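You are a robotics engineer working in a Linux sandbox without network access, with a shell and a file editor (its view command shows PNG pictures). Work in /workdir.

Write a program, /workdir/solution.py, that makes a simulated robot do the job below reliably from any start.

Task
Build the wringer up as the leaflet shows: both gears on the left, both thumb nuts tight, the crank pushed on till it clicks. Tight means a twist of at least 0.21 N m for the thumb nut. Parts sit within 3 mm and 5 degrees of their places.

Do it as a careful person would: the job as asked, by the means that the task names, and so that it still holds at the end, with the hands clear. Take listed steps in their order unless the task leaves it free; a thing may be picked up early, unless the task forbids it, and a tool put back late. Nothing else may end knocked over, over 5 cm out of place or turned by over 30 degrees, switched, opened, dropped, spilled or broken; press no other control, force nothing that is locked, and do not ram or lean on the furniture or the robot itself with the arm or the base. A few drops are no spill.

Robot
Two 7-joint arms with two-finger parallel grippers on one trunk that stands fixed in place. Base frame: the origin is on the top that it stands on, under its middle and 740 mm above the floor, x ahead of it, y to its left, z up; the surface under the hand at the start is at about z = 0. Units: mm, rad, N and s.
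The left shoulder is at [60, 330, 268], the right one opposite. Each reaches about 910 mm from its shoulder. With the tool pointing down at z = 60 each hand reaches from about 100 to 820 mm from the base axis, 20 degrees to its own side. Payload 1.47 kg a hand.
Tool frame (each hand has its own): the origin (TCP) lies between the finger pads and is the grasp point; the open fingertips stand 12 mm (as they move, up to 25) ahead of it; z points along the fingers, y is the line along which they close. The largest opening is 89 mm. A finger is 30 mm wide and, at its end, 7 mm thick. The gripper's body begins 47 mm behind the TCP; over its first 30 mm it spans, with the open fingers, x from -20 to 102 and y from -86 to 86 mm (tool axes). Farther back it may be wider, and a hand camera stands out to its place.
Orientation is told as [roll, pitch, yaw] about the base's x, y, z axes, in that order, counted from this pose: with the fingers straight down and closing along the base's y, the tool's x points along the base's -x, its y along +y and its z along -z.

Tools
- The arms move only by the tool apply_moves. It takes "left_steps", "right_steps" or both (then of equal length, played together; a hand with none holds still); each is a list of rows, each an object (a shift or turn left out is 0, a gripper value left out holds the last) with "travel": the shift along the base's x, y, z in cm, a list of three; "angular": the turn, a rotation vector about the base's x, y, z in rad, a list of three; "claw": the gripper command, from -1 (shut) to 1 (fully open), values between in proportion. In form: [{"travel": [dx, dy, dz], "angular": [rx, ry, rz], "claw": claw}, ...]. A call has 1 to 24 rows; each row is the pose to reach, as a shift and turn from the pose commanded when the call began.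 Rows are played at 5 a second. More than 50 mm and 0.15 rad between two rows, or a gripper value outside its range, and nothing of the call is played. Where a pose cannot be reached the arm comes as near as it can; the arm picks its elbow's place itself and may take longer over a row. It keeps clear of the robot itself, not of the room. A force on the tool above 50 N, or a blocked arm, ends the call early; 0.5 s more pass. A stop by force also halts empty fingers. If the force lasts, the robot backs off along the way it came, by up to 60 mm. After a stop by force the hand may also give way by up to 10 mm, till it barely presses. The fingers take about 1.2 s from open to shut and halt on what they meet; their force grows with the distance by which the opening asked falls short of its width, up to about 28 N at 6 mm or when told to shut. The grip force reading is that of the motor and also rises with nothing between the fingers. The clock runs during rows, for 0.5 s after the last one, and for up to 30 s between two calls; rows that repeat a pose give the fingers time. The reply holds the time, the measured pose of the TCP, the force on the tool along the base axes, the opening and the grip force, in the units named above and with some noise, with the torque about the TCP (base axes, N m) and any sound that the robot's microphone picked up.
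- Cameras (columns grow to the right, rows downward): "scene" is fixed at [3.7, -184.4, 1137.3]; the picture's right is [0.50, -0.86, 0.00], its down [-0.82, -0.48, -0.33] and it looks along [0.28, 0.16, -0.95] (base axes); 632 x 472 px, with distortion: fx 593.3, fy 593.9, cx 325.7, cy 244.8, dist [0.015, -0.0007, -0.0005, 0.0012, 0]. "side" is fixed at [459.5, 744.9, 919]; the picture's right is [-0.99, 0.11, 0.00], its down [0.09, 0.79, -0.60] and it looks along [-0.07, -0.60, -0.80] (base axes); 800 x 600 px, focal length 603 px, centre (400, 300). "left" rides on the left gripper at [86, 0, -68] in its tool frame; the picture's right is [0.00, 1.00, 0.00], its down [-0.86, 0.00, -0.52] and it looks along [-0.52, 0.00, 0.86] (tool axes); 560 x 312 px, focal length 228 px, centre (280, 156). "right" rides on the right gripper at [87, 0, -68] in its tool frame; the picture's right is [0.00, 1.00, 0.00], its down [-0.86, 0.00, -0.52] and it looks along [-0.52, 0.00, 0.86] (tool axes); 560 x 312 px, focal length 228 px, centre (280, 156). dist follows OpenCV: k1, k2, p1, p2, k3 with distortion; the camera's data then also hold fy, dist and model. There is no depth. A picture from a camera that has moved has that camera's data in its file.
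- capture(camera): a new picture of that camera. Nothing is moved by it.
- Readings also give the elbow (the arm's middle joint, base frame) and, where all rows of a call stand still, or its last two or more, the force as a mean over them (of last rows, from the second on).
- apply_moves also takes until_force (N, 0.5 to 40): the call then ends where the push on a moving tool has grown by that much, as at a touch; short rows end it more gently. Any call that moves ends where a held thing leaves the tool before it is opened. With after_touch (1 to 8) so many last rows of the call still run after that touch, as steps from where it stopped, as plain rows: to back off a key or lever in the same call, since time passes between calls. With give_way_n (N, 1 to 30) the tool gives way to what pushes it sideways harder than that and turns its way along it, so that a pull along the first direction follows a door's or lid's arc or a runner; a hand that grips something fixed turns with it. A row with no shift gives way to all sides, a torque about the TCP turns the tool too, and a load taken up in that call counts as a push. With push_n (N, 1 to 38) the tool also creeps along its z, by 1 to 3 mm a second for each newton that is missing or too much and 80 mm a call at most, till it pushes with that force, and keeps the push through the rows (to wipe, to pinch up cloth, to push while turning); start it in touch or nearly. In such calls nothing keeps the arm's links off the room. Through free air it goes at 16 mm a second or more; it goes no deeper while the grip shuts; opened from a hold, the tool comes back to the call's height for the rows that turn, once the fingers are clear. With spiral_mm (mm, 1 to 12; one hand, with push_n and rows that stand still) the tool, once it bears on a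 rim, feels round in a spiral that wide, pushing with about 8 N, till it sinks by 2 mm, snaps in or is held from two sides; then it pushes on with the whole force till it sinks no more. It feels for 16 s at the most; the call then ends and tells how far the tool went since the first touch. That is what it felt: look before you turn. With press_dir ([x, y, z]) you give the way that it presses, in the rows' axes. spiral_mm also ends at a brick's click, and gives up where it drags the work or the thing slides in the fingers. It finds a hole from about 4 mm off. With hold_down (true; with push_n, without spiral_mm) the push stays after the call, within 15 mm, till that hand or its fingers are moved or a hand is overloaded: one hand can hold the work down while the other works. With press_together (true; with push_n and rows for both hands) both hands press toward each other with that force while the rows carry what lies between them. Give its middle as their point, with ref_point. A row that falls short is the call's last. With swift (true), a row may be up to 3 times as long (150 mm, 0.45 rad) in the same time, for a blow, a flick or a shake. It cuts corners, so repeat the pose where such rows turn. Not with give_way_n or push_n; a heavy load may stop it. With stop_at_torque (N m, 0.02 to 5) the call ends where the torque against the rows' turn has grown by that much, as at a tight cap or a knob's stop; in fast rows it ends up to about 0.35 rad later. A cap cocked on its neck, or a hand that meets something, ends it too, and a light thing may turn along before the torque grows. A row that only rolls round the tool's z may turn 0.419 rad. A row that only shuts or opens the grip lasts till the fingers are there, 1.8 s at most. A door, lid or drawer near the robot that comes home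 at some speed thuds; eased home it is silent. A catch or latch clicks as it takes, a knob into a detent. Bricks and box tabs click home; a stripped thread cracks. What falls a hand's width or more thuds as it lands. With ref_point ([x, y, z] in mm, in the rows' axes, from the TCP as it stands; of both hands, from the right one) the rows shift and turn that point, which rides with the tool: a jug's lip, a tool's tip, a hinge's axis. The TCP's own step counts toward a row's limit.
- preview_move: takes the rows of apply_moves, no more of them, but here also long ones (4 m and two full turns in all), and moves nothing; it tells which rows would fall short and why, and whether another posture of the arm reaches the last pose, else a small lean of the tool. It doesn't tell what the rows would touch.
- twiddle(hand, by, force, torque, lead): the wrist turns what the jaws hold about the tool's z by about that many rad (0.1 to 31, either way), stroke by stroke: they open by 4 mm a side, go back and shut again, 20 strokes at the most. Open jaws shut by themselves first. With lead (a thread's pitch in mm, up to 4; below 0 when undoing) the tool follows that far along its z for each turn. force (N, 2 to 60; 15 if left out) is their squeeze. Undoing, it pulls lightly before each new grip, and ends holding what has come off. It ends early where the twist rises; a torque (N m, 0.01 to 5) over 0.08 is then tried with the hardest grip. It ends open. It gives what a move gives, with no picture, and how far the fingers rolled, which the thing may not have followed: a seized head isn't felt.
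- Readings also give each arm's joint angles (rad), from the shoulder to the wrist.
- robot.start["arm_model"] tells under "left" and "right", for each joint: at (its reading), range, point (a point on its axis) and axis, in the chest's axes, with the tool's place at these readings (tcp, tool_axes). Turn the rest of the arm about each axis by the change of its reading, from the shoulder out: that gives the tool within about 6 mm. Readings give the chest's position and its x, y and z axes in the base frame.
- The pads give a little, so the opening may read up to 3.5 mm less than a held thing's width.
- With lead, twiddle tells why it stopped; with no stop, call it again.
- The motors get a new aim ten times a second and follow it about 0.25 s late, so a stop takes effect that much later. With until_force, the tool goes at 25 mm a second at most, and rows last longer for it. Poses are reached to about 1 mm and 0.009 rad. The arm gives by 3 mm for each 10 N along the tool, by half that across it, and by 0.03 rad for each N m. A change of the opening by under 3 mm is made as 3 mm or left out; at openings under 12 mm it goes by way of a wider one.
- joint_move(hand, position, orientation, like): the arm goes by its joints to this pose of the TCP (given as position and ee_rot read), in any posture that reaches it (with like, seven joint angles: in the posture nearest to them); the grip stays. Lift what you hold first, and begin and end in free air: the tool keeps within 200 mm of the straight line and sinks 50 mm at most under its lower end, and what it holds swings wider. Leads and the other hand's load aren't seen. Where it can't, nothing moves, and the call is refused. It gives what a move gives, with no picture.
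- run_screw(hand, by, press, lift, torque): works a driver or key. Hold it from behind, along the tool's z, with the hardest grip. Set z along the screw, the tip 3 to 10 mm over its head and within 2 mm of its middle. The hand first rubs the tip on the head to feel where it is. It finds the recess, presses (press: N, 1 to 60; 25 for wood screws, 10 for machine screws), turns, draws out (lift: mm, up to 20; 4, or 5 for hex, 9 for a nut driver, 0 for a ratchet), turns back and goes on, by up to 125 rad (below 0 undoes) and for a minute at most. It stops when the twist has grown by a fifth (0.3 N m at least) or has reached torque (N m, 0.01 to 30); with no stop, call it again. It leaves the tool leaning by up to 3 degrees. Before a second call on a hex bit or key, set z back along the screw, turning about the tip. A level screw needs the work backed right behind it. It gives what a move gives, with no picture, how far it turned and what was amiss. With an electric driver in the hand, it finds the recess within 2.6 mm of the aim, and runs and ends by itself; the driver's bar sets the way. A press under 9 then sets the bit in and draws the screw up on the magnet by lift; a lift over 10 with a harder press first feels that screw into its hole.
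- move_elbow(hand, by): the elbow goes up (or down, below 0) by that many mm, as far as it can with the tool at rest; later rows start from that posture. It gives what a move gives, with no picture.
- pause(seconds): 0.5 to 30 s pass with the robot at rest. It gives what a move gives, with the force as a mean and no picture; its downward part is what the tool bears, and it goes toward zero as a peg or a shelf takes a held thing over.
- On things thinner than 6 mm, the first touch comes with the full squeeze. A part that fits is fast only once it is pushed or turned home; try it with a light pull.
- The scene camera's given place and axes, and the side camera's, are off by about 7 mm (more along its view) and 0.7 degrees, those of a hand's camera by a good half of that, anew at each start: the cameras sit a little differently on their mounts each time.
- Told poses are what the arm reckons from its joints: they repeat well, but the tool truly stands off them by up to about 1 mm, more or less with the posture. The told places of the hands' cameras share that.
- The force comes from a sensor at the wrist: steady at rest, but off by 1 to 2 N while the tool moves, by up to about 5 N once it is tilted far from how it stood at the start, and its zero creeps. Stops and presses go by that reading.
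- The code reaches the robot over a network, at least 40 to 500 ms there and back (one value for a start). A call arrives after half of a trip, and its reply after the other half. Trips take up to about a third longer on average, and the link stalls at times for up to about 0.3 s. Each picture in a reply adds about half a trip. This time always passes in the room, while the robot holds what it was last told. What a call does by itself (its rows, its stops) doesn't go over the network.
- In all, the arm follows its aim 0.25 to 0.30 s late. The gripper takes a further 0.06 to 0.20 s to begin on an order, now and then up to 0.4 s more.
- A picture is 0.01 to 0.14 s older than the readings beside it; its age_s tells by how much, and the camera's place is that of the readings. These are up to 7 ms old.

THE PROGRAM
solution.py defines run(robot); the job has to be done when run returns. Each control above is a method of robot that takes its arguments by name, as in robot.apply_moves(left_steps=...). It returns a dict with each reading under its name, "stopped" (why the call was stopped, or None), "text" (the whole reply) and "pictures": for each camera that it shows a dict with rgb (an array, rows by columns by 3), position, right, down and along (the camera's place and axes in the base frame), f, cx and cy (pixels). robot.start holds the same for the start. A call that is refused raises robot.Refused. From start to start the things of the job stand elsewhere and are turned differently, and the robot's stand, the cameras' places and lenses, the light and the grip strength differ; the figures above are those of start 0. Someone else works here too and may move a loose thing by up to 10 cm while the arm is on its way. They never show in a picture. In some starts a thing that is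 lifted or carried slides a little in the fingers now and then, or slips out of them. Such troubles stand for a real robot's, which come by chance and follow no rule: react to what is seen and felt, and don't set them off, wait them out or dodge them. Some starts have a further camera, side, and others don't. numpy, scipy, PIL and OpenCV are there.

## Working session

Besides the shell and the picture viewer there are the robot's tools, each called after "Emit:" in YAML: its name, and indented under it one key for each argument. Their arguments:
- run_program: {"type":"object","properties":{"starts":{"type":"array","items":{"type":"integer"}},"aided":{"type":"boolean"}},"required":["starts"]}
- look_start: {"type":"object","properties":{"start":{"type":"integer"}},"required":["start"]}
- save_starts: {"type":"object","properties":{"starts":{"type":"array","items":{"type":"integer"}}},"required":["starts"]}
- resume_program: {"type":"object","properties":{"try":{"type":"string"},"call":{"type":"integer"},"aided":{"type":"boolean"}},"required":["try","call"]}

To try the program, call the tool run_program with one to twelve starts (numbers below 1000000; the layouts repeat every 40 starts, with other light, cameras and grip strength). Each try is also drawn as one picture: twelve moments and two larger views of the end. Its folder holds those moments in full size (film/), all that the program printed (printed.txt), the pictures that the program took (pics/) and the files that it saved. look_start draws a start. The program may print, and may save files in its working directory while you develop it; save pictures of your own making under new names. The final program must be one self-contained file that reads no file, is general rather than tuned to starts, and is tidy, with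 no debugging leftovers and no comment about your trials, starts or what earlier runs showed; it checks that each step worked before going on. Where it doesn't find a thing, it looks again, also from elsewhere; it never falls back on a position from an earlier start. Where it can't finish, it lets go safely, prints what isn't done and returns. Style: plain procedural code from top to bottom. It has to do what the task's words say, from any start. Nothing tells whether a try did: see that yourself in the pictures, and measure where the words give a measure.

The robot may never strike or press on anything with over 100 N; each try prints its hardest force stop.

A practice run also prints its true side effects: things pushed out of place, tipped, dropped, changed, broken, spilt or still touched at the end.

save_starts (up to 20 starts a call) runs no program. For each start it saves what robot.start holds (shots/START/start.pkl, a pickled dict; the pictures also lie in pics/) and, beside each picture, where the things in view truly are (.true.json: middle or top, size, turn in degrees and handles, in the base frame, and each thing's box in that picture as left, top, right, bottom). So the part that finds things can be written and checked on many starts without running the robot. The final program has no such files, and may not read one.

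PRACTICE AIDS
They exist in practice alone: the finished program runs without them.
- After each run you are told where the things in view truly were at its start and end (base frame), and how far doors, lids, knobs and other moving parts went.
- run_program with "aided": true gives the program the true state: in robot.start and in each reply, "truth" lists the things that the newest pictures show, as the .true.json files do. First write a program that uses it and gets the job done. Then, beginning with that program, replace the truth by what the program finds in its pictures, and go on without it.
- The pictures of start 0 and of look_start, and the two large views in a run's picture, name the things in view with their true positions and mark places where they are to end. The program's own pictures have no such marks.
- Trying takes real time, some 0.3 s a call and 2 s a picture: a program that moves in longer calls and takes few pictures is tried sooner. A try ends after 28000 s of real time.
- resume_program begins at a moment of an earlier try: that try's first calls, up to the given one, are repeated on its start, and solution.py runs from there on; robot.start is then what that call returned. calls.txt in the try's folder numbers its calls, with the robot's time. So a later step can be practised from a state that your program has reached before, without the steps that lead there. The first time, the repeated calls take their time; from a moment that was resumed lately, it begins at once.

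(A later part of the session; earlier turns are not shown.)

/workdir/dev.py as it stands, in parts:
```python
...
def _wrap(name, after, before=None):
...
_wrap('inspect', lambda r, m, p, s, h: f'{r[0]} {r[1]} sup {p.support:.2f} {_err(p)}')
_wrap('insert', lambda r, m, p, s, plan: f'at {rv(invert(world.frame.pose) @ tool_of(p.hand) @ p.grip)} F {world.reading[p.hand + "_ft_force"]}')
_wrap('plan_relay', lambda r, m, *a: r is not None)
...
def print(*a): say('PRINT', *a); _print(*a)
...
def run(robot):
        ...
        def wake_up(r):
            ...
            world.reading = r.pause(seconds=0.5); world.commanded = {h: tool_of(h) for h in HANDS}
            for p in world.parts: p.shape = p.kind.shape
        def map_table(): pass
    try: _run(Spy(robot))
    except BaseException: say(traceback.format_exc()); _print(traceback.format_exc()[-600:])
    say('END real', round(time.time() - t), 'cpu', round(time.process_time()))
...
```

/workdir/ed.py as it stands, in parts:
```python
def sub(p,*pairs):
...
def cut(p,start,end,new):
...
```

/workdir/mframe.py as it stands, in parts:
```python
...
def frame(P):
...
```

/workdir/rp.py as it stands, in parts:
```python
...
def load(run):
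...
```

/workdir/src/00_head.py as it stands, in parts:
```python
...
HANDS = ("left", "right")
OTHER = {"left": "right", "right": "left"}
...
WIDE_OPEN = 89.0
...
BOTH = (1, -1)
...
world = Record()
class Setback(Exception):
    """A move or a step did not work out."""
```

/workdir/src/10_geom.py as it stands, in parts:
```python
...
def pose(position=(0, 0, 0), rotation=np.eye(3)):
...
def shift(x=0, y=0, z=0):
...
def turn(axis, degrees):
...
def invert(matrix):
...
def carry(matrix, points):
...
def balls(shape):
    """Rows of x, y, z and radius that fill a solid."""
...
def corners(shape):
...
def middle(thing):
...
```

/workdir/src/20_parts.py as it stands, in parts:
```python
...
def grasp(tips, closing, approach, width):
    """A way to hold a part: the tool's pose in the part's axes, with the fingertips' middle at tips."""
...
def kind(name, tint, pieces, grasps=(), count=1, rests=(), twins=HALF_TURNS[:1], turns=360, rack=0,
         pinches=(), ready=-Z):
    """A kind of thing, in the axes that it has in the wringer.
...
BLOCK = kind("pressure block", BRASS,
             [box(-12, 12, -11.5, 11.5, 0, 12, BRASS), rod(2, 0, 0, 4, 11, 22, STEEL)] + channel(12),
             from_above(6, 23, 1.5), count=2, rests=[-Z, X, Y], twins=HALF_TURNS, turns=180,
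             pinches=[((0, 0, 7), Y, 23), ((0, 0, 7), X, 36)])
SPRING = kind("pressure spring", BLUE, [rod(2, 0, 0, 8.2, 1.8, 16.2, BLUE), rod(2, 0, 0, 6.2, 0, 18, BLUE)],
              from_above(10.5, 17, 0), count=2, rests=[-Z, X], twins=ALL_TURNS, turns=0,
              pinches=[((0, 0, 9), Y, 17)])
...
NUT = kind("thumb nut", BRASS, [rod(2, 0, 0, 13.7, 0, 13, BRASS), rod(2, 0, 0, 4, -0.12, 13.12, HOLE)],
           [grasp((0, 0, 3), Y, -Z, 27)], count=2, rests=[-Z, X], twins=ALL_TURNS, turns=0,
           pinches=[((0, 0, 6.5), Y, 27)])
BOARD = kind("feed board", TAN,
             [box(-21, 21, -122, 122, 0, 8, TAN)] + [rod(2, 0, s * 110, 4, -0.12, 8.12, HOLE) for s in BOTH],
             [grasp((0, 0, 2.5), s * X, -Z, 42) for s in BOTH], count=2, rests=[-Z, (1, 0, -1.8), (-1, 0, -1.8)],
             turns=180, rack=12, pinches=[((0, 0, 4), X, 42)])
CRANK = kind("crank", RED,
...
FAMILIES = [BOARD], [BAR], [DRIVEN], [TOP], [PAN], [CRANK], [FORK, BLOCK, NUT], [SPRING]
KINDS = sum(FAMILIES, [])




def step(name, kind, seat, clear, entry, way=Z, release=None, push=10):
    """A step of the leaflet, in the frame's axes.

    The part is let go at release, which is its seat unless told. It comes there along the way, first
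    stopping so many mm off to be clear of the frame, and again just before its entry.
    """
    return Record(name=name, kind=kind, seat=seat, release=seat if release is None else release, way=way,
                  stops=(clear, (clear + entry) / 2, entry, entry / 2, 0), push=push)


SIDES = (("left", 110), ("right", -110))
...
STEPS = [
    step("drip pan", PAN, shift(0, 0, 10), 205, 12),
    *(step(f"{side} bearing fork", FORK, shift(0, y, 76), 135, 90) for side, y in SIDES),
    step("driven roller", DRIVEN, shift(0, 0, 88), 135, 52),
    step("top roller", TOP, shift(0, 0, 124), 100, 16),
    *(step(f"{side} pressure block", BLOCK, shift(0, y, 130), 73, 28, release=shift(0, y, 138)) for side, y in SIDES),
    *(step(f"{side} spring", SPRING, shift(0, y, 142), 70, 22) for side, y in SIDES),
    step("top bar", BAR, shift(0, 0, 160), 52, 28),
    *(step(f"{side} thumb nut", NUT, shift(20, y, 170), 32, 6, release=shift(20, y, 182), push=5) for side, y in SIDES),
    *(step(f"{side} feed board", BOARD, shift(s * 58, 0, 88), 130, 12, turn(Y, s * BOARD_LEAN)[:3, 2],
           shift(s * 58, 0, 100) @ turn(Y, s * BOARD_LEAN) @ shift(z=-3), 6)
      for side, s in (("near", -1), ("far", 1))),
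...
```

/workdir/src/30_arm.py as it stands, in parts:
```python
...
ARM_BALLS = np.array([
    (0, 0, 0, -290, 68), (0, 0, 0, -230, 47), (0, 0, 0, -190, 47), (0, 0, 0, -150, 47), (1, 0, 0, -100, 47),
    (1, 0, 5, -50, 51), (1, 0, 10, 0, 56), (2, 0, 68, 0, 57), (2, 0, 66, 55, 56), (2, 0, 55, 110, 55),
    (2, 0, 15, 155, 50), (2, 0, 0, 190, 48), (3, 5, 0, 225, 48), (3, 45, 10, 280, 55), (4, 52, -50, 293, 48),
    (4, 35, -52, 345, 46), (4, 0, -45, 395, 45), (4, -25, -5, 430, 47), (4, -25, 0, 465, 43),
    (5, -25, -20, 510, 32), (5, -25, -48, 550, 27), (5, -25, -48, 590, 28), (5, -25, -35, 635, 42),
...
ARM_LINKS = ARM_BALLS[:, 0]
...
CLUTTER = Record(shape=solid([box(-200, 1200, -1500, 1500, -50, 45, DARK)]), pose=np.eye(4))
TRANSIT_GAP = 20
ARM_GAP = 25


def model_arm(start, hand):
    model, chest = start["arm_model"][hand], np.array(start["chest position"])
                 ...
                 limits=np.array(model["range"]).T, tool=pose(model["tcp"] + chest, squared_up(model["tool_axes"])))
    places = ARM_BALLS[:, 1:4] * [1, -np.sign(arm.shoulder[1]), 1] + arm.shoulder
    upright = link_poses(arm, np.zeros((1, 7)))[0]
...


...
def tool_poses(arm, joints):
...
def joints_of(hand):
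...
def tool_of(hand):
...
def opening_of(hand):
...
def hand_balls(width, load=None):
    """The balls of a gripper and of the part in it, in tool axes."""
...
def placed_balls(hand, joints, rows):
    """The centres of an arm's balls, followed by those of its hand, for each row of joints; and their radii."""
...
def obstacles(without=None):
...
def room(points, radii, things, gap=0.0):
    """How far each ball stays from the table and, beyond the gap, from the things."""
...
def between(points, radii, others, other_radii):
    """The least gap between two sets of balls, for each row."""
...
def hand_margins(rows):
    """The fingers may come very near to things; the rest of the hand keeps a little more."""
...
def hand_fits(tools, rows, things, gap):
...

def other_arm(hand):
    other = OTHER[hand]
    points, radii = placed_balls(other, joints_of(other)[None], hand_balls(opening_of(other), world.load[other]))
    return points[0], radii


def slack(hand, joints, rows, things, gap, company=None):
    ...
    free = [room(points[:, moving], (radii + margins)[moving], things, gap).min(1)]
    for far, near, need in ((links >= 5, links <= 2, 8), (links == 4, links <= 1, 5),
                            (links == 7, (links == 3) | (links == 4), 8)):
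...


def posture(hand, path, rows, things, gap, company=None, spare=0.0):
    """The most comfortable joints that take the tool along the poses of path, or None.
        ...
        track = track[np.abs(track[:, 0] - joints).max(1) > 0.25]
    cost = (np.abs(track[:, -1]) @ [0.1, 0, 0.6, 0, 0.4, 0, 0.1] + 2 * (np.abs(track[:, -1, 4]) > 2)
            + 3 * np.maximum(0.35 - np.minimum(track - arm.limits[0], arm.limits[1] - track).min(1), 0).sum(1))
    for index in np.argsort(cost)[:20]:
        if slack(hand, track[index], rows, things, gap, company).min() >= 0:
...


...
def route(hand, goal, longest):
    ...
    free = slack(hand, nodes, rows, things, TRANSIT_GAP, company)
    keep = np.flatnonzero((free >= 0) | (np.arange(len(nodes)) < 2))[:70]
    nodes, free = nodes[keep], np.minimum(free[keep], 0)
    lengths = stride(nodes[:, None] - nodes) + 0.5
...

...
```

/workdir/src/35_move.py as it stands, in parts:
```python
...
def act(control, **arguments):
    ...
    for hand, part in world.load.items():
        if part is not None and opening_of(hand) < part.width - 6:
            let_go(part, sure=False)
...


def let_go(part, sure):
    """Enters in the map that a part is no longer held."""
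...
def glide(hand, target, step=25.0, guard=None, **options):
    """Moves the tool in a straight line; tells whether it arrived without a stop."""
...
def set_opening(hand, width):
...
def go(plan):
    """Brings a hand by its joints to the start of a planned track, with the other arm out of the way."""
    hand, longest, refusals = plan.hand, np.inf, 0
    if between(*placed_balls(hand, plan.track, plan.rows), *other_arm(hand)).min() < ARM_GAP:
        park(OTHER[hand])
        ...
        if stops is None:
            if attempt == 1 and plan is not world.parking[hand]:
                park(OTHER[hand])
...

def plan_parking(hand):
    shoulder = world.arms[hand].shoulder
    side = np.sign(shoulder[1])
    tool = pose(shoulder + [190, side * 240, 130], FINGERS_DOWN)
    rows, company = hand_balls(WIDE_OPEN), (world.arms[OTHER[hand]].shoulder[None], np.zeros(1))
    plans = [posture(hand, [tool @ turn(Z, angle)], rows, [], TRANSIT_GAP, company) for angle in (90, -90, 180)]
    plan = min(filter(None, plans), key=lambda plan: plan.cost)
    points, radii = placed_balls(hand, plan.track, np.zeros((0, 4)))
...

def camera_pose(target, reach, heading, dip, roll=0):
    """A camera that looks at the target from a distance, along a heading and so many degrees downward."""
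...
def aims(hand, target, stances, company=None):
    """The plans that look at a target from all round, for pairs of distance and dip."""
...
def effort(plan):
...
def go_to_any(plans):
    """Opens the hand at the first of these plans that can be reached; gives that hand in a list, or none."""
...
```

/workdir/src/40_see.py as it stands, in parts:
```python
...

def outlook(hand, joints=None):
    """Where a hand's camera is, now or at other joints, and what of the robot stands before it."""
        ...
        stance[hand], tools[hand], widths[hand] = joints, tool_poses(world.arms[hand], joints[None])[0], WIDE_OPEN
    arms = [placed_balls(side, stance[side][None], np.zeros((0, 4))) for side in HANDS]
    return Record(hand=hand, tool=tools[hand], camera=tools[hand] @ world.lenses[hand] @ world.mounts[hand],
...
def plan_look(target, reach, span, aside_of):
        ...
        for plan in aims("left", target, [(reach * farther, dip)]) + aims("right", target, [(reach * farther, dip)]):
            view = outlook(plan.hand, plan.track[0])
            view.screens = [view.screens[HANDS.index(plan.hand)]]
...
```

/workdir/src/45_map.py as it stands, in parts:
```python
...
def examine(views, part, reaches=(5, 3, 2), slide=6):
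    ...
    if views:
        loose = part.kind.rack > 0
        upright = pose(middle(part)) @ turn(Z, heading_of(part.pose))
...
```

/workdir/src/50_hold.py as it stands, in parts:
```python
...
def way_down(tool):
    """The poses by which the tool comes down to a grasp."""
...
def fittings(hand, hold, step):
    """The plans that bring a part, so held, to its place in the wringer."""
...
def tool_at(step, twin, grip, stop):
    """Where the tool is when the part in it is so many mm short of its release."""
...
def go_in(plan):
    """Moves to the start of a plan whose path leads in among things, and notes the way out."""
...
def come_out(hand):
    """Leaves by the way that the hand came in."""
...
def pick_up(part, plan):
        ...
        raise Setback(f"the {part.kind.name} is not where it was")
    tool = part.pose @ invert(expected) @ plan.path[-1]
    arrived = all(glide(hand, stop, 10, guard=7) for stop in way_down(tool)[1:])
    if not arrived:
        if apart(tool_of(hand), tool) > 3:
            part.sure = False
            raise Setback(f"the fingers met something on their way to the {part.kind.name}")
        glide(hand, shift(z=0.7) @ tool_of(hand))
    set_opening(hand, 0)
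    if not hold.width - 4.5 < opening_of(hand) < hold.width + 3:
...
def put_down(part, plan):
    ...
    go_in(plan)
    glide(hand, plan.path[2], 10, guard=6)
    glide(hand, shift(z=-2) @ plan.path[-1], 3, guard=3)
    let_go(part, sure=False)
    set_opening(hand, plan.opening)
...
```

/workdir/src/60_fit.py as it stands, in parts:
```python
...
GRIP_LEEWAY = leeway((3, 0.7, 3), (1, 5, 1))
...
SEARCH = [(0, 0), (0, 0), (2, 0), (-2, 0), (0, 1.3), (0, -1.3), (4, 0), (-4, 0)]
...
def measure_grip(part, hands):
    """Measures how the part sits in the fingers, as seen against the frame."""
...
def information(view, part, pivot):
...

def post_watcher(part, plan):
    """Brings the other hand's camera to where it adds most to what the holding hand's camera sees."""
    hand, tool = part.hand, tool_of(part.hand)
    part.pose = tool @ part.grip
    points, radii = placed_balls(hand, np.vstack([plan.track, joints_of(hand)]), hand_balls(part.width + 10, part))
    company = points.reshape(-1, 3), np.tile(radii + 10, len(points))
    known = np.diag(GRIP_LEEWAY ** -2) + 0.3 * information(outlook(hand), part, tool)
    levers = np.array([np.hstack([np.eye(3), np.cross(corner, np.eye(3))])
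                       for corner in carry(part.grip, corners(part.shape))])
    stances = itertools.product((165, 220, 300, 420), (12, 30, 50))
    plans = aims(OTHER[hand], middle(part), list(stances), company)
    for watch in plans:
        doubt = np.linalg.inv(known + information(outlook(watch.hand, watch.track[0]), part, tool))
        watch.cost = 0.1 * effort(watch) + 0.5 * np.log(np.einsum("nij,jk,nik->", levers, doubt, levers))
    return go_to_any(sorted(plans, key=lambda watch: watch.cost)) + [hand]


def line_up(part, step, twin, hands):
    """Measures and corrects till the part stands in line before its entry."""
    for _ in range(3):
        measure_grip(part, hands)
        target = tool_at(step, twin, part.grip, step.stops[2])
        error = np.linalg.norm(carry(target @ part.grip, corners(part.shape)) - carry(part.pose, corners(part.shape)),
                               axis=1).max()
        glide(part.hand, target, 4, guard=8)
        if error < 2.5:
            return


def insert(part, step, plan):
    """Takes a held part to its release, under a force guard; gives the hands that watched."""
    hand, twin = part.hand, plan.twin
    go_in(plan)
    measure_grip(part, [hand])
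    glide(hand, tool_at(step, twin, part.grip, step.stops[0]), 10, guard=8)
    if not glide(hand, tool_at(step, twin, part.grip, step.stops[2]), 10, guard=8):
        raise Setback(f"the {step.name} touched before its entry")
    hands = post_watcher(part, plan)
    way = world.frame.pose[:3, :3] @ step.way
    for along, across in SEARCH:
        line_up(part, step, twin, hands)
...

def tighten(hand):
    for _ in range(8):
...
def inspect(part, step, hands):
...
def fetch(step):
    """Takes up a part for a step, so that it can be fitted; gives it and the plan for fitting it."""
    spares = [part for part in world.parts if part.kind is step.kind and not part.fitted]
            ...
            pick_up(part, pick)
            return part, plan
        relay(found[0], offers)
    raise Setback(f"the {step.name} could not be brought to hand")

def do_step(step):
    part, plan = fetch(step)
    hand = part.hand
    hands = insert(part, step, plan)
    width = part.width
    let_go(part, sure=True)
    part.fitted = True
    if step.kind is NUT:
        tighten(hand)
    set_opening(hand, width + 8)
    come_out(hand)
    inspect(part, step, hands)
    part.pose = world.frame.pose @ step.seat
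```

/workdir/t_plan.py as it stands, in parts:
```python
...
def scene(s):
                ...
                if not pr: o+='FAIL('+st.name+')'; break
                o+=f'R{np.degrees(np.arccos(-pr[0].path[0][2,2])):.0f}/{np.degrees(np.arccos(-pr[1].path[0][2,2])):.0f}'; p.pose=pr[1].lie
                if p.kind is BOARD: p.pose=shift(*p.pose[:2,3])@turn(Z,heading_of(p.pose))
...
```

```bash
cd /workdir && cat > e.py <<'E'
from ed import *
sub('30', '''    places = ARM_BALLS[:, 1:4]''', '''    arm.limits[1, 3], arm.limits[:, 4] = 2.82, (-2.3, 2.3)
    places = ARM_BALLS[:, 1:4]''',
 '''TRANSIT_GAP = 20
''','''PARKED = np.array([1.3, -0.15, -1.9, 1.5, 0, 1.9, 0.7])
TRANSIT_GAP = 20
''',
 '(links >= 5, links <= 2, 8)','(links >= 5, links <= 2, 22)',
 ''' + 2 * (np.abs(track[:, -1, 4]) > 2)
''','''
''',
 '''    keep = np.flatnonzero((free >= 0) | (np.arange(len(nodes)) < 2))[:70]
''','''    tilts = np.arccos(np.clip(-tool_poses(arm, nodes)[:, 2, 2], -1, 1))
    upright = tilts < tilts[:2].max() + (0.4 if world.load[hand] else np.pi)
    keep = np.flatnonzero((free >= 0) & upright | (np.arange(len(nodes)) < 2))[:70]
''')
cut('35','def plan_parking(hand):','def camera_pose','''def plan_parking(hand):
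    track, rows = PARKED[None], hand_balls(WIDE_OPEN)
    points, radii = placed_balls(hand, track, rows)
    return Record(hand=hand, track=track, rows=rows, balls=(points[0], radii))


''')
sub('35','''        if part is not None and opening_of(hand) < part.width - 6:''',
'''        gone = "left the tool" in (world.reading["stopped"] or "") and opening_of(hand) < 2
        if part is not None and (gone or opening_of(hand) < part.width - 6):''',
'''            if attempt == 1 and plan is not world.parking[hand]:''',
'''            if attempt == 1 and plan is not world.parking[hand] and not world.way_out[OTHER[hand]]:''')
cut('40','def outlook(hand, joints=None):','    arms = [placed_balls','''def outlook(hand, *moves):
    """Where a hand's camera is and what of the robot stands before it, now or after moves of hands to joints."""
    stance = {side: joints_of(side) for side in HANDS}
    tools, widths = {side: tool_of(side) for side in HANDS}, {side: opening_of(side) for side in HANDS}
    for side, joints in moves:
        stance[side], tools[side] = joints, tool_poses(world.arms[side], joints[None])[0]
        widths[side] = widths[side] if world.load[side] else WIDE_OPEN
''')
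sub('40','outlook(plan.hand, plan.track[0])','outlook(plan.hand, (plan.hand, plan.track[0]))')
sub('45','loose = part.kind.rack > 0','loose = part.kind is BOARD')
sub('20','shift(s * 58, 0, 88), 130, 12','shift(s * 58, 0, 88), 65, 10',
'''def step(name, kind, seat, clear, entry, way=Z, release=None, push=10):''','''def step(name, kind, seat, clear, entry, way=Z, release=None, push=10, aside=0):''',
'''    stopping so many mm off to be clear of the frame, and again just before its entry.
''','''    stopping so many mm off to be clear of the frame, and again just before its entry. Where it could
    settle to either side, it is moved aside along x before it is let go.
''',
'push=push)','push=push, aside=aside)',
'shift(0, 0, 88), 135, 52)','shift(0, 0, 88), 135, 52, aside=-0.7)',
'shift(0, 0, 124), 100, 16)','shift(0, 0, 124), 100, 16, aside=1.2)',
'''    *(step(f"{side} pressure block", BLOCK, shift(0, y, 130), 73, 28, release=shift(0, y, 138)) for side, y in SIDES),''',
'''    *(step(f"{side} pressure block", BLOCK, shift(0, y, 130), 73, 28, release=shift(0, y, 138), push=0, aside=-2)
      for side, y in SIDES),''',
'SPRING, shift(0, y, 142), 70, 22)','SPRING, shift(-0.5, y, 142), 70, 22, push=4)',
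'shift(z=-3), 6)','shift(z=-3), 0)',
'''KINDS = sum(FAMILIES, [])



''','''KINDS = sum(FAMILIES, [])

''')
sub('50','''    tool = part.pose @ invert(expected) @ plan.path[-1]
''','''    plan.lie = part.pose @ invert(expected) @ plan.lie
    tool = plan.lie @ hold.pose
''',
'''            part.sure = False
            raise Setback(f"the fingers met''','''            part.sure = False
            if not world.reading["stopped"]:
                world.shunned[hand].append(plan.track[0])
            raise Setback(f"the fingers met''',
'''    glide(hand, plan.path[2], 10, guard=6)
    glide(hand, shift(z=-2) @ plan.path[-1], 3, guard=3)
''','''    path = way_down(plan.lie @ invert(part.grip))
    glide(hand, path[2], 10, guard=6)
    glide(hand, shift(z=-2) @ path[-1], 3, guard=3)
''')
cut('60','def post_watcher','def tighten','''def post_watcher(part, plan):
    """Brings the other hand's camera to where it adds most to what the holding hand's camera sees."""
    hand = part.hand
    points, radii = placed_balls(hand, np.vstack([plan.track, joints_of(hand)]), hand_balls(part.width + 10, part))
    company = points.reshape(-1, 3), np.tile(radii + 10, len(points))
    levers = np.array([np.hstack([np.eye(3), np.cross(corner, np.eye(3))])
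                       for corner in carry(part.grip, corners(part.shape))])
    held = {stop: Record(shape=part.shape, pose=plan.path[stop] @ part.grip) for stop in (0, 2)}
    plans = aims(OTHER[hand], middle(held[2]), list(itertools.product((165, 220, 300, 420), (12, 30, 50))), company)
    costs = 0.1 * np.array([effort(watch) for watch in plans])
    for stop, weight in ((0, 0.15), (2, 0.5)):
        tool, holding = plan.path[stop], (hand, plan.track[stop])
        known = np.diag(GRIP_LEEWAY ** -2) + 0.3 * information(outlook(hand, holding), held[stop], tool)
        for index, watch in enumerate(plans):
            view = outlook(watch.hand, holding, (watch.hand, watch.track[0]))
            doubt = np.linalg.inv(known + information(view, held[stop], tool))
            costs[index] += weight * np.log(np.einsum("nij,jk,nik->", levers, doubt, levers))
    return go_to_any([plans[index] for index in np.argsort(costs)]) + [hand]


def line_up(part, step, twin, hands, stop, within):
    """Measures and corrects till the part stands in line at a stop, within so many mm."""
    for _ in range(3):
        measure_grip(part, hands)
        if not hand_fits([tool_at(step, twin, part.grip, 0)], hand_balls(part.width), obstacles(), -4):
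            raise Setback(f"the {step.name} has slid too far in the fingers")
        target = tool_at(step, twin, part.grip, stop)
        error = np.linalg.norm(carry(target @ part.grip, corners(part.shape)) - carry(part.pose, corners(part.shape)),
                               axis=1).max()
        glide(part.hand, target, 4, guard=8)
        if error < within:
            return


def draw_back(part, step, twin, stop):
    """Takes a held part straight back to a stop."""
    way = world.frame.pose[:3, :3] @ step.way
    left = (tool_at(step, twin, part.grip, stop) - tool_of(part.hand))[:3, 3] @ way
    glide(part.hand, pose(way * left) @ world.commanded[part.hand], 8, guard=25)


def approach(part, step, twin, hands):
    """Takes a held part from clear of the frame to just before its entry."""
    for _ in range(3):
        line_up(part, step, twin, hands, step.stops[0], 8)
        if glide(part.hand, tool_at(step, twin, part.grip, step.stops[2]), 10, guard=8):
            return
        draw_back(part, step, twin, step.stops[0])
    raise Setback(f"the {step.name} touched before its entry")


def insert(part, step, twin, hands):
    """Takes a held part from before its entry to its release, under a force guard."""
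    hand, axes = part.hand, world.frame.pose[:3, :3]
    way = axes @ step.way
    for along, across in SEARCH:
        line_up(part, step, twin, hands, step.stops[2], 2.5)
        offset = tool_of(hand)[:3, :2] @ [along, across]
        offset = pose(offset - offset @ way * way)
        if along or across:
            glide(hand, offset @ tool_at(step, twin, part.grip, step.stops[2]), 4, guard=8)
        glide(hand, offset @ tool_at(step, twin, part.grip, -0.3 * step.push), 5, guard=step.push or 8)
        if (tool_of(hand) - tool_at(step, twin, part.grip, 0))[:3, 3] @ way < 2.5:
            if step.aside:
                glide(hand, pose(axes @ X * step.aside) @ world.commanded[hand], 1)
            return
        draw_back(part, step, twin, step.stops[2])
    raise Setback(f"the {step.name} did not go in")


''')
sub('60','''            return part, plan
''','''            return part, pick, plan
''','gives it and the plan for fitting it','gives it and the plans for taking and fitting it')
cut('60','def do_step',None,'''def do_step(step):
    part, pick, plan = fetch(step)
    hand, width = part.hand, part.width
    try:
        go_in(plan)
        hands = post_watcher(part, plan)
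        approach(part, step, plan.twin, hands)
        insert(part, step, plan.twin, hands)
    except Setback:
        come_out(hand)
        if part.hand:
            put_down(part, pick)
        raise
    let_go(part, sure=True)
    part.fitted = True
    if step.kind is NUT:
        tighten(hand)
    set_opening(hand, width + 8)
    come_out(hand)
    inspect(part, step, hands)
    part.pose = world.frame.pose @ step.seat
''')
sub('dev.py',"""_wrap('insert', lambda r, m, p, s, plan:""","""_wrap('insert', lambda r, m, p, s, *a:""",
"""            for p in world.parts: p.shape = p.kind.shape
""","""            for p in world.parts: p.shape = p.kind.shape
            for a in world.arms.values(): a.limits[1, 3], a.limits[:, 4] = 2.82, (-2.3, 2.3)
            world.parking = {h: plan_parking(h) for h in HANDS}
""")
E
python3 e.py && (python3 t_plan.py 0 3 8 10 > o1.txt 2>&1 & python3 t_plan.py 12 27 16 21 > o2.txt 2>&1; wait; cat o1.txt o2.txt)
```

```text
0 [340.  50.] l0.6 r0.5 l0.6 r1.0 r1.2 r1.2 l1.3 l0.9 l0.5 r0.6 l0.5 R20/20:18s l3.3 l2.2 R20/20R20/70:3s 42
3 [ 290. -100.] r1.7 l0.8 R50/50:9s r1.4 r1.3 l0.8 R50/50:7s l0.5 l0.6 r1.0 R35/35:9s R35/35:17s l2.2 r1.6 R20/20R20/70:3s 65
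8 [ 340. -250.] R20/20:4s r1.9 R0/0:22s r1.6 l1.0 r2.4 R35/35:3s r0.7 r1.4 r1.4 r0.5 r1.6 l1.7 r1.5 R20/70:1s 40
10 [340. -50.] l0.6 r0.7 l0.8 r0.6 r0.6 l0.8 l2.1 r2.5 R65/65:25s r0.6 l0.5 r0.7 l2.0 r1.6 R0/0R20/70:3s 45
12 [340.  50.] r0.8 r0.7 r0.8 r1.0 r1.2 l1.0 l0.9 r0.5 r0.4 r0.6 l0.6 R65/65:25s l3.3 l2.3 R0/0R20/70:1s 45
27 [290. 100.] l1.3 r0.8 l0.7 R20/20:2s l2.6 l2.4 R20/20:12s r1.3 FAIL(right spring):46s r0.6 l1.1 l0.4 R35/35:2s l1.8 R20/20R20/70:6s 105
16 [340.  50.] r0.7 l1.2 l2.2 r1.0 r1.2 l1.3 FAIL(right pressure block):16s r0.6 l0.5 r0.6 l0.7 R20/20:4s l3.9 l2.6 R0/0R20/70:2s 40
21 [340. -50.] r0.7 l0.7 r2.4 r0.7 r0.6 l0.7 R65/65:8s l0.5 r1.7 r0.6 l0.5 R20/20:9s l1.9 r1.6 R20/20R20/70:3s 38
```

```bash
cd /workdir && cat > t_x.py <<'E'
from t_plan import *
import lib
def comps(hand, joints, rows, things):
    points, radii = placed_balls(hand, joints, rows)
    links = np.concatenate([ARM_LINKS, np.full(len(rows), 7)])
    margins = np.concatenate([np.full(len(ARM_LINKS), 14), hand_margins(rows)])
    moving = links > 1
    free = [room(points[:, moving], (radii + margins)[moving], things, 0).min(1)]
    for far, near in ((links >= 5, links <= 2), (links == 4, links <= 1), (links == 7, (links == 3) | (links == 4))):
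        free.append(between(points[:, far], radii[far], points[:, near], radii[near]))
    free.append(between(points, radii, *world.parking[OTHER[hand]].balls))
    return np.min(free,1)
for s,k in ((27,SPRING),(16,BLOCK),(10,SPRING),(12,NUT),(0,NUT)):
    scene(s)
    for st in STEPS:
        if st.kind is k: break
        p=next((p for p in world.parts if p.kind is st.kind and not p.fitted and p.sure),None)
        if p: p.fitted=True; p.pose=world.frame.pose@st.seat
    for p in world.parts:
        if p.kind is k and p.sure and np.hypot(p.pose[0,3]-60,p.pose[1,3]+330)<200:
            print(s,k.name,p.pose[:3,3],'frame',world.frame.pose[:2,3])
            for hand in HANDS:
              res=[]
              for hold in k.grasps:
                for tw in k.twins:
                    path=way_down(p.pose@tw@hold.pose); rows=hand_balls(hold.width+11)
                    pl=posture(hand,path,rows,[],0,(np.zeros((1,3))+5000,np.zeros(1)))
                    if pl: res.append((comps(hand,pl.track,rows,obstacles(p)),pl.track[-1]))
              res.sort(key=lambda r:-min(r[0][0],r[0][4]))
              for r in res[:2]: print('  ',hand,r[0].round(),r[1])
E
python3 t_x.py; grep -h -A2 REFUSED runs/01*/log.txt | grep -v "no way there" | grep -A2 REFUSED | cut -c1-330 | head -60
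```

```text
27 pressure spring [  69. -247.    0.] frame [290. 100.]
   left [  6. 198. 200. 225.   8.] [1.55 0.49 0.   2.09 0.57 0.3  2.12]
   left [  6. 212. 200. 223.   3.] [1.43 0.54 0.05 1.95 0.56 0.56 1.59]
16 pressure block [ 142. -396.    0.] frame [340.  50.]
   left [  3. 258. 200. 225. -64.] [ 1.5   0.93 -0.    1.32 -0.32  0.62  0.81]
   left [  3. 257. 200. 225. -64.] [ 1.53  0.93 -0.04  1.32 -0.27  0.61 -2.35]
10 pressure spring [  67. -427.    0.] frame [340. -50.]
   left [  6. 263. 200. 216. -46.] [1.47 1.12 0.04 0.94 0.31 0.89 2.04]
   left [  6. 263. 200. 216. -47.] [ 1.47  1.12  0.03  0.93  0.32  0.9  -1.11]
12 thumb nut [ 117. -249.    0.] frame [340.  50.]
   left [  3. 233. 200. 218.   2.] [ 1.48  0.63 -0.01  1.76  0.    0.75  1.61]
   left [  3. 244. 198. 211.   2.] [ 0.79  0.85  0.83  1.71 -0.76  0.93 -2.64]
0 thumb nut [ 130. -206.    0.] frame [340.  50.]
   left [  3. 219. 200. 220.  36.] [ 1.43  0.52  0.01  1.95 -0.01  0.67  1.41]
   left [  3. 219. 200. 222.  24.] [ 1.45  0.52 -0.    1.95  0.    0.67 -2.26]
0 thumb nut [ 171. -294.    0.] frame [340.  50.]
   left [  3. 250. 200. 218.  12.] [ 1.39  0.79  0.    1.48 -0.    0.87 -2.51]
   left [  3. 250. 200. 214.   8.] [ 1.39  0.79  0.    1.48 -0.    0.87  1.68]
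```

```bash
cd /workdir && cat > e.py <<'E'
from ed import *
sub('30', '''    arm.limits[1, 3], arm.limits[:, 4] = 2.82, (-2.3, 2.3)
''','''    arm.limits[:, 4] = -WRIST_ROLL, WRIST_ROLL
''','''ARM_GAP = 25
''','''ARM_GAP = 25
WRIST_ROLL = 2.3
''',
'''def other_arm(hand):
    other = OTHER[hand]
    points, radii = placed_balls(other, joints_of(other)[None], hand_balls(opening_of(other), world.load[other]))
    return points[0], radii
''','''def claimed(hand, joints, rows):
    """The balls that the other arm has to stay out of; it may come nearest to the fixed base."""
    points, radii = placed_balls(hand, joints, rows)
    gaps = np.concatenate([np.minimum(4 + 10 * ARM_LINKS, ARM_GAP), np.full(len(rows), ARM_GAP)])
    return points.reshape(-1, 3), np.tile(radii + gaps, len(joints))


def other_arm(hand):
    other = OTHER[hand]
    return claimed(other, joints_of(other)[None], hand_balls(opening_of(other), world.load[other]))


def own_gap(points, radii):
    """How far the links of an arm stay from each other, for each row of placed balls."""
    links = np.pad(ARM_LINKS, (0, len(radii) - len(ARM_LINKS)), constant_values=7)
    pairs = (links >= 5, links <= 2), (links == 4, links <= 1), (links == 7, (links == 3) | (links == 4))
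    return np.min([between(points[:, far], radii[far], points[:, near], radii[near]) for far, near in pairs], 0)
''',
'''    links = np.concatenate([ARM_LINKS, np.full(len(rows), 7)])
    margins = np.concatenate([np.full(len(ARM_LINKS), 14), hand_margins(rows)])
    moving = links > 1
    free = [room(points[:, moving], (radii + margins)[moving], things, gap).min(1)]
    for far, near, need in ((links >= 5, links <= 2, 22), (links == 4, links <= 1, 5),
                            (links == 7, (links == 3) | (links == 4), 8)):
        free.append(between(points[:, far], radii[far], points[:, near], radii[near]) - need)
    free.append(between(points, radii, *(company or world.parking[OTHER[hand]].balls)) - ARM_GAP)
    return np.min(free, 0)
''','''    margins = np.concatenate([np.full(len(ARM_LINKS), 14), hand_margins(rows)])
    moving = slice(np.count_nonzero(ARM_LINKS < 2), None)
    return np.min([room(points[:, moving], (radii + margins)[moving], things, gap).min(1),
                   own_gap(points, radii) - 6 - gap / 2,
                   between(points, radii, *(company or world.parking[OTHER[hand]].balls)) - gap / 4], 0)
''',
'''    for index in np.argsort(cost)[:20]:''','''    cost += 0.15 * np.maximum(25 - own_gap(*placed_balls(hand, track[:, -1], rows)), 0) + 2 * (track[:, -1, 3] > 2.75)
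    for index in np.argsort(cost)[:20]:''')
sub('35','''*other_arm(hand)).min() < ARM_GAP:''','''*other_arm(hand)).min() < 0:''',
'''    points, radii = placed_balls(hand, track, rows)
    return Record(hand=hand, track=track, rows=rows, balls=(points[0], radii))''','''    return Record(hand=hand, track=track, rows=rows, balls=claimed(hand, track, rows))''')
sub('60','''    points, radii = placed_balls(hand, np.vstack([plan.track, joints_of(hand)]), hand_balls(part.width + 10, part))
    company = points.reshape(-1, 3), np.tile(radii + 10, len(points))
''','''    company = claimed(hand, np.vstack([plan.track, joints_of(hand)]), hand_balls(part.width + 20, part))
''')
sub('dev.py','a.limits[1, 3], a.limits[:, 4] = 2.82, (-2.3, 2.3)','a.limits[:, 4] = -WRIST_ROLL, WRIST_ROLL')
sub('t_plan.py',"""o+=f'R{np""","""o+=f'R{pr[0].hand[0]}[{pr[0].cost:.1f} {own_gap(*placed_balls(pr[0].hand,pr[0].track,pr[0].rows)).min():.0f} {pr[0].track[-1,3]:.1f}]{np""")
E
python3 e.py && (python3 t_plan.py 0 3 8 10 13 33 > o1.txt 2>&1 & python3 t_plan.py 12 27 16 21 34 38 > o2.txt 2>&1; wait; cat o1.txt o2.txt)
```

```text
0 [340.  50.] l0.6 l0.4 r0.4 r1.0 l1.0 r0.6 l0.8 l0.4 l0.5 r0.6 l0.5 l1.4 l2.5 l1.7 Rl[0.7 200 1.7]20/20Rr[3.9 200 1.6]20/70:3s 22
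3 [ 290. -100.] r0.7 l0.8 r4.8 r0.6 r0.6 l0.8 l2.2 l0.5 l0.6 r0.6 r4.5 Rr[3.8 49 3.0]20/20:14s l1.9 r1.6 Rl[0.8 200 1.9]20/20Rl[0.4 199 1.6]20/70:3s 35
8 [ 340. -250.] r3.9 l0.8 r1.7 l1.0 l0.7 r1.9 r3.9 r0.4 r0.2 r0.7 r0.5 r0.3 l1.7 r1.5 Rl[1.6 190 1.2]20/70:2s 12
10 [340. -50.] r0.6 r0.7 l0.8 r0.5 r0.6 l0.8 l2.1 r1.9 Rr[5.5 12 3.0]35/35:20s r0.6 l0.5 r0.4 l1.9 l1.7 Rl[0.1 200 1.9]0/0Rr[1.9 200 1.9]20/70:3s 41
13 [290. 100.] r0.5 r1.8 l0.8 l4.3 l1.1 l1.7 l2.1 r0.7 l0.5 r0.6 l0.6 Rl[0.8 200 1.0]20/20:24s l4.5 l3.9 Rl[0.8 200 1.8]20/20Rl[0.5 189 1.3]20/70:3s 53
12 [340.  50.] r0.7 l0.5 r0.8 r1.0 l1.0 l0.5 l0.9 r0.5 r0.4 r0.6 l0.5 Rl[0.9 200 1.7]20/20:15s l2.5 l1.6 Rl[0.1 200 1.9]0/0Rl[1.9 194 2.3]20/70:1s 36
27 [290. 100.] l0.8 r0.8 l0.7 l4.3 l1.1 l1.8 Rl[0.9 200 1.6]20/20:10s r0.8 l2.4 r0.6 l0.5 l0.4 l4.5 Rl[6.3 94 2.9]20/20:1s Rl[0.7 200 1.7]20/20Rl[3.5 76 2.9]20/70:3s 50
16 [340.  50.] r0.5 l0.6 l2.2 r1.0 l1.0 l0.8 Rl[1.3 200 1.2]35/35:9s l0.5 l0.5 r0.6 l0.6 Rl[0.8 200 1.1]20/20:4s l2.4 l2.6 Rl[0.1 200 1.7]0/0Rl[0.4 191 1.4]20/70:3s 34
21 [340. -50.] r0.7 l0.7 r1.7 r0.5 r0.6 l0.7 Rr[4.7 23 3.1]35/35:7s l0.5 r1.7 r0.6 l0.5 r2.7 l1.9 l1.7 Rl[0.7 200 1.8]20/20Rr[1.9 200 1.9]20/70:3s 29
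34 [340.  50.] r0.5 l0.4 l0.7 r1.0 l1.0 l0.6 l0.8 l0.4 r0.4 r0.6 l1.8 Rr[10.0 7 3.1]35/35:15s l2.5 l1.7 Rl[0.1 200 1.8]0/0Rl[0.5 190 1.3]20/70:1s 33
38 [ 340. -350.] r1.8 r1.0 r0.6 r1.1 r1.1 r0.6 r0.8 r1.6 Rr[4.9 21 3.0]35/35:7s r0.6 r0.6 r2.4 NOOFFER(near feed board) r1.5 Rl[0.3 200 1.4]0/0Rl[4.4 190 2.2]35/55:2s 18
```

```bash
cd /workdir && cat > e.py <<'E'
from ed import *
sub('20','''             [grasp((0, 0, 2.5), s * X, -Z, 42) for s in BOTH], count=2, rests=[-Z, (1, 0, -1.8), (-1, 0, -1.8)],
             turns=180,''','''             [grasp((0, 0, 2 - 3 * abs(lean)), s * X, lean * Y - Z, 42) for s in BOTH for lean in (0, 0.45, -0.45)],
             count=2, rests=[-Z, (1, 0, -1.8), (-1, 0, -1.8)], turns=180,''')
E
python3 e.py; cat > t_x.py <<'E'
from t_plan import *
for s in (38,13,27,8,0):
    scene(s)
    for st in STEPS[:12]:
        p=next(p for p in world.parts if p.kind is st.kind and not p.fitted); p.fitted=True; p.sure=True; p.pose=world.frame.pose@st.seat
    print(s,world.frame.pose[:2,3])
    for st in STEPS[12:]:
      for h in HANDS:
        for i,hold in enumerate(st.kind.grasps):
            for pl in fittings(h,hold,st): print('  ',st.name,h,i,round(pl.cost,1),pl.track[0],own_gap(*placed_balls(h,pl.track,pl.rows)).min().round())
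E
python3 t_x.py
```

```text
38 [ 340. -350.]
   far feed board right 0 1.2 [-0.09  0.08  0.05  2.06 -0.02  1.42 -1.6 ] 193.0
   far feed board right 3 1.2 [ 0.01  0.08 -0.05  2.06 -0.01  1.42  1.53] 193.0
   crank right 0 3.9 [-1.35  0.89  0.34  1.6   0.39  1.91 -2.64] 135.0
   crank right 1 3.6 [-1.26  0.75  0.25  1.7   0.4   1.81 -2.7 ] 146.0
   crank right 2 3.2 [-1.27  0.62  0.27  1.8   0.37  1.68 -2.69] 161.0
13 [290. 100.]
   near feed board left 0 4.4 [ 0.72 -0.99  0.64  2.92  0.17  0.93  2.64] 38.0
   near feed board left 3 3.9 [ 1.28 -0.82  0.05  2.91 -0.44  0.99 -0.02] 74.0
   near feed board right 0 1.4 [ 1.37 -0.04  0.06  2.27 -0.53  0.91  0.19] 194.0
   near feed board right 3 2.4 [ 1.39 -0.04  0.04  2.27 -0.53  0.91 -2.95] 194.0
   far feed board left 0 1.3 [0.49 0.1  0.01 2.04 0.2  1.37 2.  ] 193.0
   far feed board left 3 1.2 [ 0.55  0.1  -0.05  2.04  0.21  1.37 -1.15] 193.0
   far feed board right 0 1.3 [ 0.78  0.5   0.02  1.49  0.29  1.45 -0.85] 194.0
   far feed board right 3 1.4 [0.78 0.5  0.02 1.49 0.29 1.45 2.29] 194.0
   crank right 0 4.0 [-0.13  0.86 -0.09  2.64 -1.7  -1.38 -0.37] 91.0
   crank right 1 3.5 [ 0.02  0.7  -0.22  2.71 -1.65 -1.33 -0.28] 98.0
   crank right 2 5.1 [ 0.05  0.52 -0.24  2.76 -1.67 -1.17 -0.15] 108.0
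27 [290. 100.]
   near feed board left 0 4.4 [ 0.72 -0.99  0.64  2.92  0.17  0.93  2.64] 38.0
   near feed board left 3 3.9 [ 1.29 -0.82  0.05  2.9  -0.44  0.99 -0.02] 74.0
   near feed board right 0 1.4 [ 1.37 -0.04  0.06  2.28 -0.53  0.91  0.19] 194.0
   near feed board right 3 2.4 [ 1.39 -0.04  0.04  2.28 -0.53  0.91 -2.95] 194.0
   far feed board left 0 1.3 [0.49 0.1  0.01 2.04 0.2  1.37 2.  ] 193.0
   far feed board left 3 1.2 [ 0.55  0.1  -0.04  2.04  0.21  1.37 -1.15] 193.0
   far feed board right 0 1.3 [ 0.78  0.5   0.02  1.49  0.29  1.45 -0.85] 194.0
   far feed board right 3 1.4 [0.78 0.5  0.02 1.49 0.29 1.45 2.29] 194.0
   crank right 0 4.0 [-0.13  0.86 -0.09  2.64 -1.7  -1.38 -0.37] 90.0
   crank right 1 3.5 [ 0.02  0.7  -0.22  2.71 -1.66 -1.33 -0.29] 98.0
   crank right 2 5.1 [ 0.05  0.52 -0.24  2.76 -1.67 -1.17 -0.15] 108.0
8 [ 340. -250.]
   near feed board left 0 2.2 [ 2.23  0.77 -1.1   1.64  0.32  0.99  2.72] 201.0
   near feed board left 3 1.3 [ 1.41  0.45 -0.02  1.63 -0.48  1.03  0.06] 200.0
   far feed board right 0 1.2 [ 0.13  0.1   0.04  2.04  0.07  1.42 -1.42] 193.0
   far feed board right 3 1.2 [ 0.2   0.1  -0.04  2.04  0.07  1.42  1.71] 193.0
   crank right 0 4.1 [-1.45  0.71  0.51  2.01  0.42  1.66 -2.64] 165.0
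   crank right 1 3.7 [-1.33  0.55  0.41  2.09  0.46  1.59 -2.69] 169.0
   crank right 2 3.4 [-1.1   0.39  0.19  2.16  0.52  1.53 -2.74] 169.0
0 [340.  50.]
   near feed board left 0 2.4 [ 0.04 -1.13  1.12  2.71  0.78  0.97  2.1 ] 49.0
   near feed board left 3 1.8 [ 1.63 -0.56 -0.42  2.71 -0.77  0.97  0.14] 145.0
   near feed board right 0 1.4 [ 1.21 -0.17  0.07  2.43 -0.54  0.83  0.07] 180.0
   near feed board right 3 2.3 [-0.03 -0.58  1.26  2.45  0.23  0.74  2.63] 110.0
   far feed board left 0 1.3 [ 0.55  0.32 -0.02  1.75  0.22  1.44  2.04] 193.0
   far feed board left 3 1.2 [ 0.5   0.32  0.05  1.75  0.2   1.44 -1.09] 193.0
   far feed board right 0 1.3 [ 0.66  0.52  0.03  1.46  0.25  1.49 -0.95] 190.0
   far feed board right 3 1.4 [ 0.69  0.52 -0.01  1.46  0.26  1.5   2.18] 190.0
   crank right 0 4.1 [-0.27  0.87 -0.08  2.41 -1.87 -1.38 -0.15] 95.0
   crank right 1 3.6 [-0.3   0.72 -0.05  2.47 -1.9  -1.24 -0.06] 114.0
   crank right 2 3.2 [-0.12  0.58 -0.21  2.52 -1.87 -1.2   0.02] 119.0
```

```bash
cd /workdir && cat > t_x.py <<'E'
from t_plan import *
def comps(hand, joints, rows, things):
    points, radii = placed_balls(hand, joints, rows)
    margins = np.concatenate([np.full(len(ARM_LINKS), 14), hand_margins(rows)])
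    moving = slice(7,None)
    return np.min([room(points[:, moving], (radii + margins)[moving], things, 0).min(1),own_gap(points,radii),between(points, radii, *world.parking[OTHER[hand]].balls)],1)
import lib
scene(38)
for st in STEPS[:12]:
    p=next(p for p in world.parts if p.kind is st.kind and not p.fitted); p.fitted=True; p.sure=True; p.pose=world.frame.pose@st.seat
things=obstacles(); real=lib.slack; lib.slack=lambda *a,**k: np.ones(1)
for yo in (0,30,55):
 for ln in (0,0.2,-0.2,0.45,-0.45):
  for bl in (24,28):
   for s in BOTH:
    hold=grasp((0, yo, 2 - 3 * abs(ln)), s * X, ln * Y - Z, 42)
    st=step('b',BOARD,shift(-58,0,88),50,10,turn(Y,-bl)[:3,2],shift(-58,0,100)@turn(Y,-bl)@shift(z=-3))
    path=[tool_at(st,np.eye(4),invert(hold.pose),q) for q in st.stops]; rows=hand_balls(49)
    hf=min(room(carry(t,rows[:,:3]),rows[:,3],things).min() for t in path)
    out=[]
    for h in HANDS:
        pl=posture(h,path,rows,[],0)
        if pl: out.append(f'{h[0]} {comps(h,pl.track,rows,things).round()} J4 {pl.track[0,3]:.2f} J5 {pl.track[0,4]:.1f}')
    print(yo,ln,bl,s,round(hf,1),*out)
E
python3 t_x.py; python3 - <<'E'
import pickle,glob,json
for s in range(40):
    th={}
    for f in glob.glob(f'/workdir/shots/{s}/pics/*.true.json'):
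        for t in json.load(open(f))['things']: th[t['name']]=t
    if 'driven roller' in th: print(s,(round(th['driven roller']['centre'][0]+90,-1),round(th['driven roller']['centre'][1]-311,-1)),end=' ')
    else: print(s,'?',end=' ')
E
```

```text
0 0 24 1 2.6 l [-14. 196. -16.] J4 0.96 J5 0.5
0 0 24 -1 2.6 l [  2. 200.  -3.] J4 0.97 J5 -0.4
0 0 28 1 7.9 l [-28. 197. -29.] J4 1.00 J5 0.6
0 0 28 -1 7.9 l [  7. 200. -19.] J4 1.01 J5 -0.5
0 0.2 24 1 1.1
0 0.2 24 -1 1.1
0 0.2 28 1 6.4
0 0.2 28 -1 6.4
0 -0.2 24 1 1.1 l [ -6. 201.   8.] J4 1.38 J5 0.5
0 -0.2 24 -1 1.1 l [  1. 200.  11.] J4 1.38 J5 -0.5
0 -0.2 28 1 6.4 l [ -9. 201.  -2.] J4 1.41 J5 0.4
0 -0.2 28 -1 6.4 l [  6. 200.  -2.] J4 1.40 J5 -0.6
0 0.45 24 1 -2.1
0 0.45 24 -1 -2.1
0 0.45 28 1 2.9
0 0.45 28 -1 2.9
0 -0.45 24 1 -2.1 l [ -3. 201.  43.] J4 1.70 J5 0.4
0 -0.45 24 -1 -2.1 l [ -3. 200.  43.] J4 1.68 J5 -0.6
0 -0.45 28 1 2.9 l [  3. 199.  31.] J4 1.65 J5 -1.1
0 -0.45 28 -1 2.9 l [  3. 200.  31.] J4 1.68 J5 -0.8
30 0 24 1 2.6 l [ -9. 201.   1.] J4 1.23 J5 0.4
30 0 24 -1 2.6 l [  2. 200.   0.] J4 1.23 J5 -0.4
30 0 28 1 7.9 l [-21. 201. -15.] J4 1.25 J5 0.6
30 0 28 -1 7.9 l [  7. 200. -15.] J4 1.25 J5 -0.5
30 0.2 24 1 1.1
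30 0.2 24 -1 1.1
30 0.2 28 1 6.4
30 0.2 28 -1 6.4
30 -0.2 24 1 1.1 l [  1. 201.  26.] J4 1.56 J5 0.4
30 -0.2 24 -1 1.1 l [  1. 200.  26.] J4 1.56 J5 -0.5
30 -0.2 28 1 6.4 l [ -5. 201.  14.] J4 1.59 J5 0.4
30 -0.2 28 -1 6.4 l [  6. 200.  14.] J4 1.57 J5 -0.6
30 0.45 24 1 -2.1
30 0.45 24 -1 -2.1
30 0.45 28 1 2.9
30 0.45 28 -1 2.9
30 -0.45 24 1 -2.1 l [ -3. 201.  51.] J4 1.85 J5 0.3
30 -0.45 24 -1 -2.1 l [ -3. 200.  51.] J4 1.81 J5 -0.7
30 -0.45 28 1 2.9 l [  3. 200.  43.] J4 1.79 J5 -1.0
30 -0.45 28 -1 2.9 l [  3. 200.  43.] J4 1.81 J5 -0.9
55 0 24 1 2.6 l [ -3. 201.   9.] J4 1.40 J5 0.4
55 0 24 -1 2.6 l [  2. 200.   9.] J4 1.39 J5 -0.5
55 0 28 1 7.9 l [-11. 201.  -5.] J4 1.42 J5 0.5
55 0 28 -1 7.9 l [  7. 200.  -6.] J4 1.42 J5 -0.5
55 0.2 24 1 1.1 l [-16. 178. -20.] J4 0.96 J5 0.5
55 0.2 24 -1 1.1 l [  1. 193.   1.] J4 0.96 J5 -0.4
55 0.2 28 1 6.4 l [-18. 181. -26.] J4 1.01 J5 0.4
55 0.2 28 -1 6.4 l [  6. 195. -14.] J4 1.00 J5 -0.5
55 -0.2 24 1 1.1 l [  1. 201.  41.] J4 1.70 J5 0.3
55 -0.2 24 -1 1.1 l [  1. 200.  41.] J4 1.68 J5 -0.5
55 -0.2 28 1 6.4 l [ -4. 201.  30.] J4 1.72 J5 0.4
55 -0.2 28 -1 6.4 l [  6. 200.  30.] J4 1.69 J5 -0.7
55 0.45 24 1 -2.1
55 0.45 24 -1 -2.1
55 0.45 28 1 2.9
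55 0.45 28 -1 2.9
55 -0.45 24 1 -2.1 l [ -3. 201.  62.] J4 1.95 J5 0.3 r [ -3.  43. 406.] J4 3.04 J5 -0.9
55 -0.45 24 -1 -2.1 l [ -3. 200.  62.] J4 1.91 J5 -0.7
55 -0.45 28 1 2.9 l [  3. 200.  56.] J4 1.90 J5 -1.0
55 -0.45 28 -1 2.9 l [  3. 200.  56.] J4 1.92 J5 -0.9
0 (340.0, 50.0) 1 (340.0, 50.0) 2 (340.0, 50.0) 3 (290.0, -100.0) 4 (340.0, -250.0) 5 (340.0, -250.0) 6 (340.0, 50.0) 7 (290.0, 0.0) 8 (340.0, -250.0) 9 (290.0, 100.0) 10 (340.0, -50.0) 11 (340.0, 50.0) 12 (340.0, 50.0) 13 (290.0, 100.0) 14 (340.0, 50.0) 15 (340.0, 50.0) 16 (340.0, 50.0) 17 (340.0, 50.0) 18 (340.0, 50.0) 19 (340.0, 0.0) 20 (290.0, 100.0) 21 (340.0, -50.0) 22 (290.0, 50.0) 23 (340.0, -250.0) 24 (340.0, 50.0) 25 (340.0, -250.0) 26 (340.0, 50.0) 27 (290.0, 100.0) 28 (340.0, -250.0) 29 (340.0, 50.0) 30 (290.0, 100.0) 31 (340.0, 50.0) 32 (340.0, -250.0) 33 (340.0, -50.0) 34 (340.0, 50.0) 35 (290.0, 100.0) 36 (340.0, 100.0) 37 (340.0, 50.0) 38 (340.0, -350.0) 39 (340.0, 50.0) 
```

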